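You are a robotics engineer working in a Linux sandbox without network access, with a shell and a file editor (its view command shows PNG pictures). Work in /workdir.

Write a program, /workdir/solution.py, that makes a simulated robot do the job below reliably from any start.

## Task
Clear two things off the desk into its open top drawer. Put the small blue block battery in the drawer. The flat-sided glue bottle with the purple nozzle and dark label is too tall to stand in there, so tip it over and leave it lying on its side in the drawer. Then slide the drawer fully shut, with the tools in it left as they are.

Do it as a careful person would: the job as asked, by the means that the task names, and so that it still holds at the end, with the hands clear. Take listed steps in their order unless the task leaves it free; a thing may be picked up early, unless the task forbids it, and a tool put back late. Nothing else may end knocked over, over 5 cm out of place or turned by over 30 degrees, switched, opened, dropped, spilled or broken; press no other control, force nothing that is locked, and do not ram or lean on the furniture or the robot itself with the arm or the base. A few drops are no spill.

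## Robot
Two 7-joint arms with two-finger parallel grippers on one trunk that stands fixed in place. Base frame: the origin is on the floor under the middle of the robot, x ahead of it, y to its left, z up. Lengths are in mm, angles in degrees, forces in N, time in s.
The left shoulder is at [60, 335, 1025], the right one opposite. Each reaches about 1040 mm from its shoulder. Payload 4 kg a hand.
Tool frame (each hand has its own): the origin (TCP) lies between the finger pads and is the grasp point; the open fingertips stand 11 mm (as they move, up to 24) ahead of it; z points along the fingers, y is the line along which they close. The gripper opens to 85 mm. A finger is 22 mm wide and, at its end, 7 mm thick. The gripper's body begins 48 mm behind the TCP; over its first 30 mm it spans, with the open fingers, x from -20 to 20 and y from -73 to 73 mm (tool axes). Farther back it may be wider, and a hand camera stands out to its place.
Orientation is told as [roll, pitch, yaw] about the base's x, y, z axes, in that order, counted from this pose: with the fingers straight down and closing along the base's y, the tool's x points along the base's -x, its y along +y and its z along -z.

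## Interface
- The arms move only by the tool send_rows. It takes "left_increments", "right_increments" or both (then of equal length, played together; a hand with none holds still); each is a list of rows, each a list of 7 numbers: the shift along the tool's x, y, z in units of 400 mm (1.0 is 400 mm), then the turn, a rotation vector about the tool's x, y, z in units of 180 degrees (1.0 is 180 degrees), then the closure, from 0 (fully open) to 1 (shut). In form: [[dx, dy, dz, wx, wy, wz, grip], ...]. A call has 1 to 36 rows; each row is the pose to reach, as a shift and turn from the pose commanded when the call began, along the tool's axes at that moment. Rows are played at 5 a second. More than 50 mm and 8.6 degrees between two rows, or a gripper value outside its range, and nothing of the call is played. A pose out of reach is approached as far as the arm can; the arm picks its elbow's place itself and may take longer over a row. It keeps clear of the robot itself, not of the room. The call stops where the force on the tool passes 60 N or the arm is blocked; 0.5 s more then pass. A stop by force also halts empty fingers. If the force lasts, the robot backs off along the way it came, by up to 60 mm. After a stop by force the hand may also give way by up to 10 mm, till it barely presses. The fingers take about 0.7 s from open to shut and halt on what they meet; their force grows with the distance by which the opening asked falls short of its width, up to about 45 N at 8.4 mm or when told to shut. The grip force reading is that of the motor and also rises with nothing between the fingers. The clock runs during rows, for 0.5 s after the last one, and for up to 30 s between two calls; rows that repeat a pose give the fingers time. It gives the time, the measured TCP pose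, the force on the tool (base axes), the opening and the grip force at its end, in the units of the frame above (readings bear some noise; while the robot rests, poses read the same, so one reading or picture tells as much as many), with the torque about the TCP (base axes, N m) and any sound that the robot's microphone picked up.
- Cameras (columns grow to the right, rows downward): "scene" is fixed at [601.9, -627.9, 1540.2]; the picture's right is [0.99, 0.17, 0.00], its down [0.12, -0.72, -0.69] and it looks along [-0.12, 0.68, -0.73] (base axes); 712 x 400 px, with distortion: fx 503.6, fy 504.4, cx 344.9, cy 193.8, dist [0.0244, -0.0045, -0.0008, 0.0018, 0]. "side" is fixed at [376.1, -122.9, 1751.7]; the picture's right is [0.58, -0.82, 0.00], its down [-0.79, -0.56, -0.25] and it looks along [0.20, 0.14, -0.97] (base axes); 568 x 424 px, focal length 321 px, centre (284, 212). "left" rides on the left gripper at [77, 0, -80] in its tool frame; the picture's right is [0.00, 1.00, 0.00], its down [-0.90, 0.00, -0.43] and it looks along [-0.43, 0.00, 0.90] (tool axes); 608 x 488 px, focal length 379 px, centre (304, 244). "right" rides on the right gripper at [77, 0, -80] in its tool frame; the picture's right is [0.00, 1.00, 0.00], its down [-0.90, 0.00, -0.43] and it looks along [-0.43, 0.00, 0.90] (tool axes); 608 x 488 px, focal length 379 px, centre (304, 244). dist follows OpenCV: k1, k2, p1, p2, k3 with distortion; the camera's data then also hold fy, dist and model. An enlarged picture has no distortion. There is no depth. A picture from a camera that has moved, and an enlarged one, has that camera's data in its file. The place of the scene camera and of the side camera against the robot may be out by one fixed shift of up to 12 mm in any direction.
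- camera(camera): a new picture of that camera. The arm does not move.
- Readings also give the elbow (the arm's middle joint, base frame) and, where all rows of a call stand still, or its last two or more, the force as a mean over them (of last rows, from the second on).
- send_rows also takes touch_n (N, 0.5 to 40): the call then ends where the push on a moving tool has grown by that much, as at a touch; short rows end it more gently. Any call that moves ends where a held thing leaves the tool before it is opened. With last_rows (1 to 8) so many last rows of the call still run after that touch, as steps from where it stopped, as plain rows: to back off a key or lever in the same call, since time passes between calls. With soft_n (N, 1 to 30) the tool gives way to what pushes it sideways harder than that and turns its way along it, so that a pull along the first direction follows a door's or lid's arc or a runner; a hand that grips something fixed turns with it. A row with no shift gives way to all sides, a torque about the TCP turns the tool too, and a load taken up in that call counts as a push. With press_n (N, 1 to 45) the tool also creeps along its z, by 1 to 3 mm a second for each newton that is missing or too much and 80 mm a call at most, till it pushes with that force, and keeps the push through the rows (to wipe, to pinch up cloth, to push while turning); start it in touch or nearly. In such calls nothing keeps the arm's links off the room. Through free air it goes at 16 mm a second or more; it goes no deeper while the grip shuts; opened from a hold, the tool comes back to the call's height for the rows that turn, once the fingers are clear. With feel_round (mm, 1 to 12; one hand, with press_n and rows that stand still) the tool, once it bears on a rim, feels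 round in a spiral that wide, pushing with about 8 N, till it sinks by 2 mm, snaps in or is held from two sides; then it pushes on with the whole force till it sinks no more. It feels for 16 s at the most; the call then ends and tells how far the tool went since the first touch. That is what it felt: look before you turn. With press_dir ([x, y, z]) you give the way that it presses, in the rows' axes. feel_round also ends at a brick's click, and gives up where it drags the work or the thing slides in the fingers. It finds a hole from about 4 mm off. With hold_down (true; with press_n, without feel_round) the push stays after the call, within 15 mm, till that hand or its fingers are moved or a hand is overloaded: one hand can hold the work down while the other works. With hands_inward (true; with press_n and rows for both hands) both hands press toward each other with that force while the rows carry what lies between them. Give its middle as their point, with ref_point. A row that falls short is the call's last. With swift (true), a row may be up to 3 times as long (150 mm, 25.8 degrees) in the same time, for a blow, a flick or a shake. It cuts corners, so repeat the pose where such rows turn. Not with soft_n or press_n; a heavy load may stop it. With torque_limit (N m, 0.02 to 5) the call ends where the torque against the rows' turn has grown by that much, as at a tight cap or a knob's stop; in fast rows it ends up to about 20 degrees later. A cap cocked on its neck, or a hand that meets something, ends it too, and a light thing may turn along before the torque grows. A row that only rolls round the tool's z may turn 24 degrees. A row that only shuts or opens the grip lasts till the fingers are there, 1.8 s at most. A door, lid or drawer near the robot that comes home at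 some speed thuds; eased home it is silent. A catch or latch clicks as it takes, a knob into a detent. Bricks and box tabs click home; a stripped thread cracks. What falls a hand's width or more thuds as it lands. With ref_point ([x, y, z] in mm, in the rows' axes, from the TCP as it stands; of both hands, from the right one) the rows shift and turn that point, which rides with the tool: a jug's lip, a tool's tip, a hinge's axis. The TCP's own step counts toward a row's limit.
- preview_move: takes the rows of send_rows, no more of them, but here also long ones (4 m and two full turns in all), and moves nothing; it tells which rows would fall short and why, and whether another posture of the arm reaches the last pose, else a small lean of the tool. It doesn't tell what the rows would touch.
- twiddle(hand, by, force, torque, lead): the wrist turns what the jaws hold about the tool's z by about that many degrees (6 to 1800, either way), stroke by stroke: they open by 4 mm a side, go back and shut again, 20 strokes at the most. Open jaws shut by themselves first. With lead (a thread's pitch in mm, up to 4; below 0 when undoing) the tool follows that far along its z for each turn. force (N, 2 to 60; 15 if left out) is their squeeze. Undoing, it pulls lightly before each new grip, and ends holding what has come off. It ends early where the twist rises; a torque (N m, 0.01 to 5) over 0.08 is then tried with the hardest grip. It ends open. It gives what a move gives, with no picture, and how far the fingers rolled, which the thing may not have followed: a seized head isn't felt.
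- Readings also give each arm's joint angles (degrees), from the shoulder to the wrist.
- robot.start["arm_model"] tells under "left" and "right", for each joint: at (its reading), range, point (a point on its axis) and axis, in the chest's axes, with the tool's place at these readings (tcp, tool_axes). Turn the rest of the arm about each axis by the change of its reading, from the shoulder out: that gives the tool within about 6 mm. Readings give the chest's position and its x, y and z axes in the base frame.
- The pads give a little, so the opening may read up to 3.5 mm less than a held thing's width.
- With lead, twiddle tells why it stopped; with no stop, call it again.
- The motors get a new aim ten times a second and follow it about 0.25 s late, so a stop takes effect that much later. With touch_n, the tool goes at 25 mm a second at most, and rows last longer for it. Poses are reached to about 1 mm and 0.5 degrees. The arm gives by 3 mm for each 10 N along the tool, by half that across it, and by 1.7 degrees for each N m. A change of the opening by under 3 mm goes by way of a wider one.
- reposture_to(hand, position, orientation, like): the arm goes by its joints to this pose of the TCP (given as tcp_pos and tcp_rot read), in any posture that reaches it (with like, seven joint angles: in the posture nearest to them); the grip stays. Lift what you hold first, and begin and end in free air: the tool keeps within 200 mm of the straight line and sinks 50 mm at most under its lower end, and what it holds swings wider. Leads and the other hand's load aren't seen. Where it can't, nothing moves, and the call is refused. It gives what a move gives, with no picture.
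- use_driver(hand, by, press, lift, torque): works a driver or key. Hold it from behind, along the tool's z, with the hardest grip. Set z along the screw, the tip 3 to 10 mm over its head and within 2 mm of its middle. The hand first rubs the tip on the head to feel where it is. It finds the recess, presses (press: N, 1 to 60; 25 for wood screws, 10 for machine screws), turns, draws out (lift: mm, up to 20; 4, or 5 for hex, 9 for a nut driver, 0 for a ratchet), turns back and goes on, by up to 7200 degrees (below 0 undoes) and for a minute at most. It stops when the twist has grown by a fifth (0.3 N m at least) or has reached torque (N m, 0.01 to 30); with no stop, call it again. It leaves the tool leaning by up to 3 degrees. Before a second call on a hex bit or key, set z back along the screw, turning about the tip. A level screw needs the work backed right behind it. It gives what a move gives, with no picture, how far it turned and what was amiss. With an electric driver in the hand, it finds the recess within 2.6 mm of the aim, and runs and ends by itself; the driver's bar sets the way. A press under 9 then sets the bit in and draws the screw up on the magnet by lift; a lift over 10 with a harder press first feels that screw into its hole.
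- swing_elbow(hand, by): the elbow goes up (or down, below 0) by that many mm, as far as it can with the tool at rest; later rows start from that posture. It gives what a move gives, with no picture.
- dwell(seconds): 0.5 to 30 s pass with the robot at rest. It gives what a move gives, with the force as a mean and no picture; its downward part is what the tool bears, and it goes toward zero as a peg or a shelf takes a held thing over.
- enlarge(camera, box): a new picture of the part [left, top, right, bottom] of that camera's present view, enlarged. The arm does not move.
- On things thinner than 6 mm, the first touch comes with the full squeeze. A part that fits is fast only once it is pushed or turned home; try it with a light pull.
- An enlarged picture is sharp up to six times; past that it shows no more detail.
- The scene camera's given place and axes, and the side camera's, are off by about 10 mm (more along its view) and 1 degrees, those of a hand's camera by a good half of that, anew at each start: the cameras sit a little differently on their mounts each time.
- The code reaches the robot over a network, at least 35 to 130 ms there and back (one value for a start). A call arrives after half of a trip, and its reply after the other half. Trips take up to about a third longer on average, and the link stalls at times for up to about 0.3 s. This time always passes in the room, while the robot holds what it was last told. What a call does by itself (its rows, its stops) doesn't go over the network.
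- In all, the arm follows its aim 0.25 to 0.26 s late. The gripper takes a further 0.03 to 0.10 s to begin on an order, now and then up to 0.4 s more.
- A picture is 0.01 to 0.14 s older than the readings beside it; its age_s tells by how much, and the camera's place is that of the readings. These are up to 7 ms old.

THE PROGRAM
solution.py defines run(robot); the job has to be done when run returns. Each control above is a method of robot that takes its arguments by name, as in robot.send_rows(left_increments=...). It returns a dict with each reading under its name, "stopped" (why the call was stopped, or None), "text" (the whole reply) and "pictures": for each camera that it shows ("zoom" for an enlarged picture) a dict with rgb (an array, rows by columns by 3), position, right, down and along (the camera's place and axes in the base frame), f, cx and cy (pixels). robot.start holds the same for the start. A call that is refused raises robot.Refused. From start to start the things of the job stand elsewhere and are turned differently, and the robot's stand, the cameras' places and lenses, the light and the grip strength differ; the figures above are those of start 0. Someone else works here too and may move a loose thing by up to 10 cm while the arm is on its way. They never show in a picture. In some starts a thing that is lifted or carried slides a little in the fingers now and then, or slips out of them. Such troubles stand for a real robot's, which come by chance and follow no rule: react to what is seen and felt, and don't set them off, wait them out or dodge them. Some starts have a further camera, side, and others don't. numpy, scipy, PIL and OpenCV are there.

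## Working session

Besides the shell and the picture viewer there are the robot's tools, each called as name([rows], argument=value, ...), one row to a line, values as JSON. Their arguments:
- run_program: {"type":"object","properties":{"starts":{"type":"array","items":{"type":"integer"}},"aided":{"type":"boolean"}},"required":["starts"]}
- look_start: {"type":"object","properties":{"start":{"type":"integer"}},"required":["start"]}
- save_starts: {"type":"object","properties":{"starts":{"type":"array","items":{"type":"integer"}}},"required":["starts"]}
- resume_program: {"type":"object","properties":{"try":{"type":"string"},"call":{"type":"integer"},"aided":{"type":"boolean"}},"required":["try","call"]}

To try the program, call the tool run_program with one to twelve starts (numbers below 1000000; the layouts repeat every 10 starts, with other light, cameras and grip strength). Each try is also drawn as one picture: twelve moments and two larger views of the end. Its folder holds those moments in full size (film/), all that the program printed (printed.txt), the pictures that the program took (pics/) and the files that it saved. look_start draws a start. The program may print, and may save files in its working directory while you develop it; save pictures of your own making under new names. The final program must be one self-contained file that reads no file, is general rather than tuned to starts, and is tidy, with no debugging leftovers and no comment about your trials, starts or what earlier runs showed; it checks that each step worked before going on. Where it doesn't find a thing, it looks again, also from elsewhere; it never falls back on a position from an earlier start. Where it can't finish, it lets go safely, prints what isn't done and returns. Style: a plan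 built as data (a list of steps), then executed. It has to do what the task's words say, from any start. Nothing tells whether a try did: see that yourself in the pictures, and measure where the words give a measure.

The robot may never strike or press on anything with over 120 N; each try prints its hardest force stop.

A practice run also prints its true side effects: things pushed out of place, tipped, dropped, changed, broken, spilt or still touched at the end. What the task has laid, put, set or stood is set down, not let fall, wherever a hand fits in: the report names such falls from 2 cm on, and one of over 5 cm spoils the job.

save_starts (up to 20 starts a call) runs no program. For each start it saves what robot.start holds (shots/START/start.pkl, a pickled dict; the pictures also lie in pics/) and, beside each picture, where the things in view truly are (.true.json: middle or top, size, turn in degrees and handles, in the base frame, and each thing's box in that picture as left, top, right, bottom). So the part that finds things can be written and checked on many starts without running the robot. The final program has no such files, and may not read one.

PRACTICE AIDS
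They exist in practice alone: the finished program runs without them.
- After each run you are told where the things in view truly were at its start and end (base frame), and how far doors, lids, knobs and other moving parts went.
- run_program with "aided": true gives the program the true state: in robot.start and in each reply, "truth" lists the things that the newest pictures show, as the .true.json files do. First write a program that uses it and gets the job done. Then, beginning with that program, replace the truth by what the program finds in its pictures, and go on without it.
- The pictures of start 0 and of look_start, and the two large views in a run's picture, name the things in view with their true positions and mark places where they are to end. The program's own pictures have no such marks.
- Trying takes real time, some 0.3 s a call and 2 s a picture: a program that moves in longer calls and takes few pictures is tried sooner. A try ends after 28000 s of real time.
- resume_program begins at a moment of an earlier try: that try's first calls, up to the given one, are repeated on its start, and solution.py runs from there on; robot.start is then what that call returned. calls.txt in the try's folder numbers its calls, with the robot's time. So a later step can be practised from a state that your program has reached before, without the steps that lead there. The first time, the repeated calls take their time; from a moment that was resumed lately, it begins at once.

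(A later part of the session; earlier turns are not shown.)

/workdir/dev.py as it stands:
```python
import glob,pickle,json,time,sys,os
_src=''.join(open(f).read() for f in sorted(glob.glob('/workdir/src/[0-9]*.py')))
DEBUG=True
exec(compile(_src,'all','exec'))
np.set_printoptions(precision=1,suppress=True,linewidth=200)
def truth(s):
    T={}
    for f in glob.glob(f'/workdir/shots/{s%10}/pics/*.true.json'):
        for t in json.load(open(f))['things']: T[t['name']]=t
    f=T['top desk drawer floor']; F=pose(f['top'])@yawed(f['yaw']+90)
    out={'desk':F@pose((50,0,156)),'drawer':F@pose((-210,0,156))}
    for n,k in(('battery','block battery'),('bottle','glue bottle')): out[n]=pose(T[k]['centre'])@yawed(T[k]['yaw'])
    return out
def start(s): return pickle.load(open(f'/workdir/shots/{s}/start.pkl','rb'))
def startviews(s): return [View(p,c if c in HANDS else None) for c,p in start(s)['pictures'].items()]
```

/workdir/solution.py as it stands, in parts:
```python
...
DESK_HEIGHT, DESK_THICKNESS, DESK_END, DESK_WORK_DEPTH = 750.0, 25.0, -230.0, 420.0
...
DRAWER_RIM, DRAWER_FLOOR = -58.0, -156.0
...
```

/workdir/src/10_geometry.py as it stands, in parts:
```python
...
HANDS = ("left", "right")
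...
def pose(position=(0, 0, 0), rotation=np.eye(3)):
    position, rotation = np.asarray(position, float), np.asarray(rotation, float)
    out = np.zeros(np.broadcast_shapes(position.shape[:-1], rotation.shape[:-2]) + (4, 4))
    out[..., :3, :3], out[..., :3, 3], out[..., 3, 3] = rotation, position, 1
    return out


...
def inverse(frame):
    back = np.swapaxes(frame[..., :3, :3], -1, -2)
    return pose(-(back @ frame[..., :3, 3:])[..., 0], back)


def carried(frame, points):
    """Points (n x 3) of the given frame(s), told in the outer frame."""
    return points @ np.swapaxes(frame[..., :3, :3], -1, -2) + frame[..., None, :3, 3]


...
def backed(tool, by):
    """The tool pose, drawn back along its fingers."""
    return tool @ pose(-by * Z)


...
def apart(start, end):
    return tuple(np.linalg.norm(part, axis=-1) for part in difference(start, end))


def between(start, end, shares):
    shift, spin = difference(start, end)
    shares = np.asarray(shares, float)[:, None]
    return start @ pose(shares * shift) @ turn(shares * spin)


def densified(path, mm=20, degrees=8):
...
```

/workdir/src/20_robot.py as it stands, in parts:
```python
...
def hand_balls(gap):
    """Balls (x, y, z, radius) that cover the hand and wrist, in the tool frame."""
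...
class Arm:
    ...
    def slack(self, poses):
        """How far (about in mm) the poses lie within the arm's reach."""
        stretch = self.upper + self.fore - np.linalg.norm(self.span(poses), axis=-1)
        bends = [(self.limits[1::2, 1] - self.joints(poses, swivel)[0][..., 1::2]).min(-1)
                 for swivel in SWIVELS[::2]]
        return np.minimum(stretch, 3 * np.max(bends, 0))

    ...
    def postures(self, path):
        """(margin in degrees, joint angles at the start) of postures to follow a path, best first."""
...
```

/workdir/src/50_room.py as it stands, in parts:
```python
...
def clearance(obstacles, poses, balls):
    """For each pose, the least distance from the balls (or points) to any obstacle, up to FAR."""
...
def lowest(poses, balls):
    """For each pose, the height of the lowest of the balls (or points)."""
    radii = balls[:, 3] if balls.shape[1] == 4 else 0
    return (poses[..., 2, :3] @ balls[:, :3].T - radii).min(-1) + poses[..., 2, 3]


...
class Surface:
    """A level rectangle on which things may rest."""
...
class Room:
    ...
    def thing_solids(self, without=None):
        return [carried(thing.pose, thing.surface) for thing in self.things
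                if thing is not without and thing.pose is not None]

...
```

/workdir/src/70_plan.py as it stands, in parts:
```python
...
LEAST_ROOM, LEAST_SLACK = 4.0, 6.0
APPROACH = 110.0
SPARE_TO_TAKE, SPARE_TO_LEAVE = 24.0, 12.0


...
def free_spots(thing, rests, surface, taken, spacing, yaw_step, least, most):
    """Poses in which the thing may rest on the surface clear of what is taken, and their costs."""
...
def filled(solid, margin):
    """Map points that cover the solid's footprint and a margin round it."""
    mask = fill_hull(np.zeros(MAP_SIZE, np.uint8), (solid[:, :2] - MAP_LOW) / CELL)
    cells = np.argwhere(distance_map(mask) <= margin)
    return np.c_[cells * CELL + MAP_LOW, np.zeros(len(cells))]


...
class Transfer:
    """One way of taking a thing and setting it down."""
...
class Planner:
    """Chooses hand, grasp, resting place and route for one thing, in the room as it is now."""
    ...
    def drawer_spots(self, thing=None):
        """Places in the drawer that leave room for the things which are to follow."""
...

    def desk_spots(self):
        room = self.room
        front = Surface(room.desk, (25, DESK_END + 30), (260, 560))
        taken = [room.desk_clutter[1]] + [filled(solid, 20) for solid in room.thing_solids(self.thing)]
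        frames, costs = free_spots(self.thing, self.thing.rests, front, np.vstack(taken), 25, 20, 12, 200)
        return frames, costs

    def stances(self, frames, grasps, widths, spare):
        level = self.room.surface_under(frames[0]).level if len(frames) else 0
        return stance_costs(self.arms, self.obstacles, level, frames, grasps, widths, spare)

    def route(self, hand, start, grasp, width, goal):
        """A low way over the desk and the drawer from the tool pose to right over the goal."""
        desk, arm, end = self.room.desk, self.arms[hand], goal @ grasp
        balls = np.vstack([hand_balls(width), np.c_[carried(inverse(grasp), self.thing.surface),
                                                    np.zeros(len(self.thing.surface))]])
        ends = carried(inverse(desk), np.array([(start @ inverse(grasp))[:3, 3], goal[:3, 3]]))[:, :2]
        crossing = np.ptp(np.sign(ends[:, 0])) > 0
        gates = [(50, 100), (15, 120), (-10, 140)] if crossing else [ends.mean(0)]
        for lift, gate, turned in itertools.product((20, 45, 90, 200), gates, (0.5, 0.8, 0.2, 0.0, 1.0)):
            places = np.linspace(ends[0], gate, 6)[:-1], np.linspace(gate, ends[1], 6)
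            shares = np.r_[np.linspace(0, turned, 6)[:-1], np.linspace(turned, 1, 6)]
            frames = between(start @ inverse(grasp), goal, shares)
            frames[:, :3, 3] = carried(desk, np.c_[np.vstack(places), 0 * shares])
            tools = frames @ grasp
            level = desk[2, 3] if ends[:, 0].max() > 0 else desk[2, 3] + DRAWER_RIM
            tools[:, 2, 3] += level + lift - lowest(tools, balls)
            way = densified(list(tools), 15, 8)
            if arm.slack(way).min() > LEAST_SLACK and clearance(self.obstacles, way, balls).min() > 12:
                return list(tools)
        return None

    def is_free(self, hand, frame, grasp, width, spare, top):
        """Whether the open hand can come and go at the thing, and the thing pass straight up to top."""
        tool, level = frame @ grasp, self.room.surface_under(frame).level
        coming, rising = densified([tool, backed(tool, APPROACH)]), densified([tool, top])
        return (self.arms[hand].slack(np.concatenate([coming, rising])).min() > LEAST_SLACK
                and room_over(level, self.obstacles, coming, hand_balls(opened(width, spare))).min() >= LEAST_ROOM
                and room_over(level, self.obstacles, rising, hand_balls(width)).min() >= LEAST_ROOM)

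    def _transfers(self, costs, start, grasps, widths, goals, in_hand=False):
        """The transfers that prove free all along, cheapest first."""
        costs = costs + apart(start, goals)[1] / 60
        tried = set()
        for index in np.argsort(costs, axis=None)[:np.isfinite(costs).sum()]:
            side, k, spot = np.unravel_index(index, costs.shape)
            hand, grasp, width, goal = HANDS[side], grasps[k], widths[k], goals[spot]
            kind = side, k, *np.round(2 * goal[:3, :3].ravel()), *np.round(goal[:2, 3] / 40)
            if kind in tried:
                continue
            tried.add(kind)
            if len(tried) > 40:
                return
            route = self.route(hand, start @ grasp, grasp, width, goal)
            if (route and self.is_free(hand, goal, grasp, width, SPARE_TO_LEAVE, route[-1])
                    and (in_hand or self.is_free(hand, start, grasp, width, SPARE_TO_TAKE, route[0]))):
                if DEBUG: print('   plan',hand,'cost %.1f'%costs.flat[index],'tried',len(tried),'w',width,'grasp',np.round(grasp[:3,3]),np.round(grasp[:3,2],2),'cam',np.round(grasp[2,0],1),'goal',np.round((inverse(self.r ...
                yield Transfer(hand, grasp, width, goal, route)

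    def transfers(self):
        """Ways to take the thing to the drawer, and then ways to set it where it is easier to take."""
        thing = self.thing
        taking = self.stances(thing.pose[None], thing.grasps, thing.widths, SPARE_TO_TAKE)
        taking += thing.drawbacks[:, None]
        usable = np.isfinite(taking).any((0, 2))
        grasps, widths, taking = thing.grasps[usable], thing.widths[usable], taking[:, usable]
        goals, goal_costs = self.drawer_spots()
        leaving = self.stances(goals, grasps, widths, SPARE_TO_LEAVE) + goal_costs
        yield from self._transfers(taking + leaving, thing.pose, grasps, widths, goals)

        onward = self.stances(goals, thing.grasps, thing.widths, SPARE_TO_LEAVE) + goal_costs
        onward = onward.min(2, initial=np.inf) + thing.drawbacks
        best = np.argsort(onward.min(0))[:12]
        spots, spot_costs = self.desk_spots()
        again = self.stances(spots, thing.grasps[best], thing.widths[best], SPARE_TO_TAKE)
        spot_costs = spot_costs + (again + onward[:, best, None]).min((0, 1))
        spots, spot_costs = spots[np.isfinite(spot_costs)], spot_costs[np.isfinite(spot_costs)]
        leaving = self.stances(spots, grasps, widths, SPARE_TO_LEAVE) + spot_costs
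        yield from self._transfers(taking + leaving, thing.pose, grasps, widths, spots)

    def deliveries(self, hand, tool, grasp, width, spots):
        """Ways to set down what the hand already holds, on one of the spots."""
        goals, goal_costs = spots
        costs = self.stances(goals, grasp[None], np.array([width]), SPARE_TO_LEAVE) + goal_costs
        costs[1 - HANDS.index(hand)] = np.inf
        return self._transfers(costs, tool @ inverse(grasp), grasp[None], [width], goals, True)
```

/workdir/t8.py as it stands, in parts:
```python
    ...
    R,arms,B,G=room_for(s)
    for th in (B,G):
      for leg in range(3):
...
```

```bash
cd /workdir && python - <<'E'
p='src/70_plan.py'; s=open(p).read()
old=s[s.index("    def desk_spots(self):"):s.index("    def stances(")]
s=s.replace(old,'''    def desk_spots(self):
        """Places on the desk, well away from the other things."""
        room = self.room
        front = Surface(room.desk, (25, DESK_END + 30), (260, 560))
        taken = [room.desk_clutter[1]] + [filled(solid, 90) for solid in room.thing_solids(self.thing)]
        return free_spots(self.thing, self.thing.rests, front, np.vstack(taken), 25, 20, 12, 200)

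''')
old=s[s.index("    def route(self"):s.index("    def is_free(")]
s=s.replace(old,'''    def route(self, hand, start, grasp, width, goal):
        """Tool poses that carry the thing low over the desk and the drawer, to right over its goal."""
        desk, arm = self.room.desk, self.arms[hand]
        load = carried(inverse(grasp), self.thing.surface)
        balls = np.vstack([hand_balls(width), np.c_[load, np.zeros(len(load))]])
        first, last = carried(inverse(desk), np.array([start[:3, 3], goal[:3, 3]]))[:, :2]
        level = desk[2, 3] + (0 if max(first[0], last[0]) > 0 else DRAWER_RIM)
        if first[0] > 0 > last[0]:
            ways = [(first, (first + gate) / 2 + (bulge, 0), gate, last)
                    for gate in ((50, 100), (15, 120), (-10, 140)) for bulge in (0, 70, 140, -70)]
            ways = [way for way in ways if way[1][0] > min(first[0], way[2][0]) - 1]
        else:
            ways = [np.linspace(first, last, 4)]
        for lift, way, turned in itertools.product((20, 45, 90, 200), ways, (0.5, 0.85, 0.15)):
            steps = np.linspace(0, 3, 10)
            frames = between(start, goal, np.interp(steps, (0, 2, 3), (0, turned, 1)))
            places = [np.interp(steps, range(4), side) for side in np.transpose(way)]
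            frames[:, :3, 3] = carried(desk, np.transpose([*places, 0 * steps]))
            tools = frames @ grasp
            tools[:, 2, 3] += level + lift - lowest(tools, balls)
            if all(clearance(self.obstacles, poses, balls).min() > 12 and arm.slack(poses).min() > LEAST_SLACK
                   for poses in map(lambda mm: densified(tools, mm, mm), (200, 12))):
                return list(tools)
        return None

''')
old=s[s.index("    def _transfers("):]
dbg=[l for l in old.split('\n') if 'if DEBUG' in l][0]
s=s.replace(old,'''    def _transfers(self, costs, start, grasps, widths, goals, in_hand=False):
        """The transfers that prove free all along, cheapest first."""
        costs = costs + apart(start, goals)[1] / 60
        tried = set()
        for index in np.argsort(costs, axis=None)[:np.isfinite(costs).sum()]:
            side, k, spot = np.unravel_index(index, costs.shape)
            hand, grasp, width, goal = HANDS[side], grasps[k], widths[k], goals[spot]
            kind = side, k, *np.round(2 * goal[:3, :3].ravel()), *np.round(goal[:2, 3] / 40)
            if kind in tried:
                continue
            tried.add(kind)
            if len(tried) > 60:
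                return
            ends = [start @ grasp, goal @ grasp]
            if not (in_hand or self.arms[hand].postures([backed(ends[0], APPROACH), *ends])[0][0] > 8):
                continue
            route = self.route(hand, start, grasp, width, goal)
            if (route and self.is_free(hand, goal, grasp, width, SPARE_TO_LEAVE, route[-1])
                    and (in_hand or self.is_free(hand, start, grasp, width, SPARE_TO_TAKE, route[0]))):
'''+dbg+'''
                yield Transfer(hand, grasp, width, goal, route)

    def _takings(self):
        """The grasps by which the thing can be taken where it is: (costs, grasps, widths)."""
        thing = self.thing
        costs = self.stances(thing.pose[None], thing.grasps, thing.widths, SPARE_TO_TAKE)
        usable = np.isfinite(costs).any((0, 2))
        return (costs + thing.drawbacks[:, None])[:, usable], thing.grasps[usable], thing.widths[usable]

    def into_drawer(self, dearest=np.inf):
        taking, grasps, widths = self._takings()
        goals, goal_costs = self.drawer_spots()
        costs = taking + self.stances(goals, grasps, widths, SPARE_TO_LEAVE) + goal_costs
        yield from self._transfers(np.where(costs < dearest, costs, np.inf), self.thing.pose, grasps, widths, goals)

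    def aside(self, dearest=np.inf):
        """Transfers to places on the desk from which the thing is easily taken to the drawer."""
        thing = self.thing
        taking, grasps, widths = self._takings()
        if not len(grasps):
            return
        goals, goal_costs = self.drawer_spots()
        onward = self.stances(goals, thing.grasps, thing.widths, SPARE_TO_LEAVE) + goal_costs
        onward = onward.min(2, initial=np.inf) + thing.drawbacks
        best = np.argsort(onward.min(0))[:12]
        spots, spot_costs = self.desk_spots()
        again = self.stances(spots, thing.grasps[best], thing.widths[best], SPARE_TO_TAKE)
        onward = (again + onward[:, best, None]).min((0, 1))
        spots, spot_costs = spots[onward < dearest], (spot_costs + onward)[onward < dearest]
        spot_costs += apart(thing.pose, spots)[0] / 200
        costs = taking + self.stances(spots, grasps, widths, SPARE_TO_LEAVE) + spot_costs
        yield from self._transfers(costs, thing.pose, grasps, widths, spots)

    def transfers(self):
        """A roomy way straight into the drawer is best; else the thing is first set down handier."""
        return itertools.chain(self.into_drawer(ROOMY), self.aside(ROOMY - 5), self.into_drawer(), self.aside())

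    def deliveries(self, hand, tool, grasp, width, spots):
        """Ways to set down what the hand already holds, on one of the spots."""
        goals, goal_costs = spots
        costs = self.stances(goals, grasp[None], np.array([width]), SPARE_TO_LEAVE) + goal_costs
        costs[1 - HANDS.index(hand)] = np.inf
        return self._transfers(costs, tool @ inverse(grasp), grasp[None], [width], goals, True)
''')
s=s.replace("APPROACH = 110.0\n","APPROACH = 110.0\nROOMY = 42.0\n").replace("np.degrees(np.arccos(-(f@grasp)[2,2]))","np.degrees(np.arccos(-0.99999*(f@grasp)[2,2]))").replace("'goal',np.round((inverse(self.room.drawer)@goal)[:3,3])","'goal',np.round((inverse(self.room.desk)@goal)[:3,3])")
open(p,'w').write(s)
s=open('t8.py').read()
s=s[:s.index("    for th in (B,G):")]+'''    def do(th,gen):
        t0=time.time(); p=next(gen,None)
        if p is None: print(s,th.name,'NONE %.1f'%(time.time()-t0)); return None
        full=[backed(th.pose@p.grasp,110),th.pose@p.grasp,*p.route,p.goal@p.grasp]
        print(s,th.name,'t %.1f'%(time.time()-t0),'margins',[int(m) for m,_ in arms[p.hand].postures(full)][:3],'lift %.0f'%(p.route[0][2,3]-full[1][2,3]))
        th.pose=p.goal; return p
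    for th in (B,G):
      for leg in range(3):
        p=do(th,Planner(R,arms,th).transfers())
        if p is None: do(G,Planner(R,arms,G).aside())
        elif p.goal[2,3]<750: break
'''
open('t8.py','w').write(s)
E
python t8.py 1 2 3 4 5 6 7 8 9 10; python -c "
from dev import *
print(start(0)['arm_model']['left']['range'])"
```

```text
1 battery NONE 6.6
   plan right cost 37.5 tried 1 w 66.0 grasp [ 0.  4. -1.] [-0.  -0.9 -0.4] cam 0.9 goal [100. 150.  60.] [0. 0. 1.] tilt 68->68 room 40.8 60.0 slack 103 165 turn 4
1 glue bottle t 4.7 margins [122, 121, 119] lift 20
   plan left cost 22.5 tried 1 w 26.0 grasp [ 0. -6. 10.] [ 0.   0.5 -0.9] cam -0.5 goal [-146. -132. -134.] [0. 0. 1.] tilt 30->30 room 60.0 17.0 slack 66 76 turn 102
1 battery t 4.3 margins [32, -6, -40] lift 20
   plan right cost 29.8 tried 1 w 66.0 grasp [ 0.  4. -1.] [-0.  -1.  -0.3] cam 1.0 goal [ -76.   82. -135.] [-0.2 -1.   0. ] tilt 75->15 room 60.0 10.0 slack 166 144 turn 160
1 glue bottle t 3.5 margins [43, 12, -30] lift 20
2 battery NONE 8.7
   plan left cost 38.3 tried 1 w 42.0 grasp [-10.   0.  21.] [ 0.9  0.  -0.5] cam -0.9 goal [100. 175.  60.] [0. 0. 1.] tilt 60->60 room 36.7 60.0 slack 153 167 turn 63
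2 glue bottle t 6.0 margins [56, 9, -14] lift 90
   plan left cost 28.8 tried 1 w 17.5 grasp [-8.  0. 13.] [ 0.5  0.  -0.9] cam -0.5 goal [-216.  -52. -134.] [0. 0. 1.] tilt 30->30 room 11.7 17.2 slack 49 106 turn 108
2 battery t 5.9 margins [19, 0, -2] lift 20
   plan right cost 28.2 tried 1 w 66.0 grasp [ 0. -4. -1.] [ 0.   1.  -0.3] cam 1.0 goal [ -76.   78. -135.] [-0.3 -0.9  0. ] tilt 75->15 room 60.0 10.0 slack 159 151 turn 164
2 glue bottle t 4.6 margins [45, 14, -30] lift 20
   plan left cost 27.2 tried 9 w 26.0 grasp [  0. -10.  16.] [ 0.   0.5 -0.9] cam 0.5 goal [-156. -132. -134.] [0. 0. 1.] tilt 30->30 room 29.3 17.9 slack 44 88 turn 92
3 battery t 14.2 margins [117, 103, 92] lift 200
   plan right cost 29.2 tried 1 w 66.0 grasp [ 0.  4. -1.] [-0.  -1.  -0.3] cam 1.0 goal [ -76.   78. -135.] [-0.3 -0.9  0. ] tilt 75->15 room 60.0 10.0 slack 154 152 turn 162
3 glue bottle t 4.0 margins [45, 14, -30] lift 20
   plan left cost 23.0 tried 1 w 17.5 grasp [ 6. -0. 10.] [-0.5  0.  -0.9] cam 0.5 goal [-226.  -32. -134.] [0. 0. 1.] tilt 30->30 room 47.2 15.5 slack 33 123 turn 139
4 battery t 5.2 margins [100, 77, 55] lift 20
   plan left cost 34.1 tried 4 w 66.0 grasp [ 0.  4. -1.] [-0.  -1.  -0.3] cam 1.0 goal [ -76.   78. -135.] [-0.3 -0.9  0. ] tilt 75->15 room 60.0 8.8 slack 150 29 turn 160
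4 glue bottle t 4.7 margins [16, 15, 7] lift 20
   plan left cost 18.5 tried 1 w 26.0 grasp [ 0. -3. 11.] [ 0.   0.3 -1. ] cam -0.3 goal [-216.  -42. -134.] [0. 0. 1.] tilt 15->15 room 59.5 24.6 slack 69 96 turn 145
5 battery t 6.1 margins [31, 5, -23] lift 20
   plan left cost 38.4 tried 1 w 42.0 grasp [-10.   0.  21.] [ 0.9  0.  -0.5] cam -0.9 goal [150. 150.  60.] [0. 0. 1.] tilt 60->60 room 60.0 60.0 slack 135 172 turn 36
5 glue bottle t 10.6 margins [58, 13, 1] lift 20
   plan right cost 29.8 tried 1 w 66.0 grasp [ 0. -4. -1.] [ 0.   1.  -0.3] cam 1.0 goal [ -76.   82. -135.] [-0.3 -0.9  0. ] tilt 75->15 room 60.0 10.0 slack 165 175 turn 164
5 glue bottle t 5.1 margins [50, 18, -38] lift 20
   plan left cost 19.4 tried 1 w 17.5 grasp [-6.  0. 10.] [ 0.5  0.  -0.9] cam -0.5 goal [-226.  -32. -134.] [0. 0. 1.] tilt 30->30 room 60.0 15.7 slack 115 55 turn 38
6 battery t 7.8 margins [39, 28, 15] lift 200
   plan left cost 37.8 tried 1 w 66.0 grasp [ 0. -3. -0.] [ 0.   0.9 -0.5] cam 0.9 goal [175. 250.  60.] [0. 0. 1.] tilt 60->60 room 60.0 60.0 slack 145 148 turn 84
6 glue bottle t 13.4 margins [92, 92, 84] lift 20
   plan right cost 27.3 tried 1 w 66.0 grasp [ 0. -4. -1.] [ 0.   1.  -0.1] cam 1.0 goal [ -80.   94. -135.] [-0.1 -1.   0. ] tilt 82->8 room 60.0 12.9 slack 106 35 turn 118
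6 glue bottle t 5.6 margins [37, 12, 3] lift 20
   plan left cost 15.9 tried 1 w 26.0 grasp [ 0. -0. 11.] [ 0.  0. -1.] cam -0.0 goal [-216.  -52. -134.] [0. 0. 1.] tilt 0->0 room 60.0 19.1 slack 126 128 turn 9
7 battery t 8.1 margins [80, 36, 31] lift 200
   plan left cost 27.4 tried 5 w 66.0 grasp [ 0.  4. -1.] [-0.  -1.  -0.1] cam 1.0 goal [ -80.   98. -135.] [-0. -1.  0.] tilt 82->8 room 60.0 12.9 slack 78 125 turn 92
7 glue bottle t 5.3 margins [-13, -20, -64] lift 20
   plan left cost 21.1 tried 1 w 17.5 grasp [ 3. -0. 11.] [-0.3  0.  -1. ] cam -0.3 goal [-216.  -52. -134.] [0. 0. 1.] tilt 15->15 room 20.0 23.5 slack 127 87 turn 128
8 battery t 6.9 margins [31, 5, 2] lift 20
   plan right cost 31.4 tried 1 w 66.0 grasp [ 0. -4. -1.] [ 0.   1.  -0.3] cam 1.0 goal [ -76.   78. -135.] [-0.3 -0.9  0. ] tilt 75->15 room 60.0 10.0 slack 46 132 turn 177
8 glue bottle t 4.4 margins [45, 15, -26] lift 20
   plan right cost 15.7 tried 1 w 17.5 grasp [-0.  0. 11.] [ 0.  0. -1.] cam -0.0 goal [-216.  -42. -134.] [0. 0. 1.] tilt 0->0 room 60.0 24.8 slack 69 85 turn 23
9 battery t 7.1 margins [79, 79, 79] lift 20
   plan right cost 25.7 tried 1 w 66.0 grasp [ 0. -4. -1.] [ 0.   1.  -0.3] cam 1.0 goal [ -80.   94. -135.] [-0.1 -1.   0. ] tilt 75->15 room 58.7 12.8 slack 69 173 turn 140
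9 glue bottle t 5.1 margins [44, 13, 12] lift 20
   plan left cost 17.3 tried 1 w 17.5 grasp [-0.  0. 11.] [ 0.  0. -1.] cam -0.0 goal [-216.  -32. -134.] [0. 0. 1.] tilt 0->0 room 59.6 21.6 slack 68 51 turn 24
10 battery t 6.2 margins [91, 80, 71] lift 20
   plan left cost 31.8 tried 1 w 42.0 grasp [10. -0. 21.] [-0.9  0.  -0.5] cam -0.9 goal [125. 300.  60.] [0. 0. 1.] tilt 60->60 room 60.0 60.0 slack 174 178 turn 22
10 glue bottle t 8.7 margins [59, 28, 12] lift 20
   plan right cost 24.3 tried 1 w 66.0 grasp [ 0.  4. -1.] [-0.  -1.  -0.3] cam 1.0 goal [ -80.   94. -135.] [-0.1 -1.   0. ] tilt 75->15 room 60.0 14.0 slack 113 154 turn 156
10 glue bottle t 4.4 margins [41, 10, -31] lift 20
[[-175.0, 175.0], [-126.0, 126.0], [-175.0, 175.0], [2.0, 145.0], [-175.0, 175.0], [-117.0, 117.0], [-175.0, 175.0]]
```

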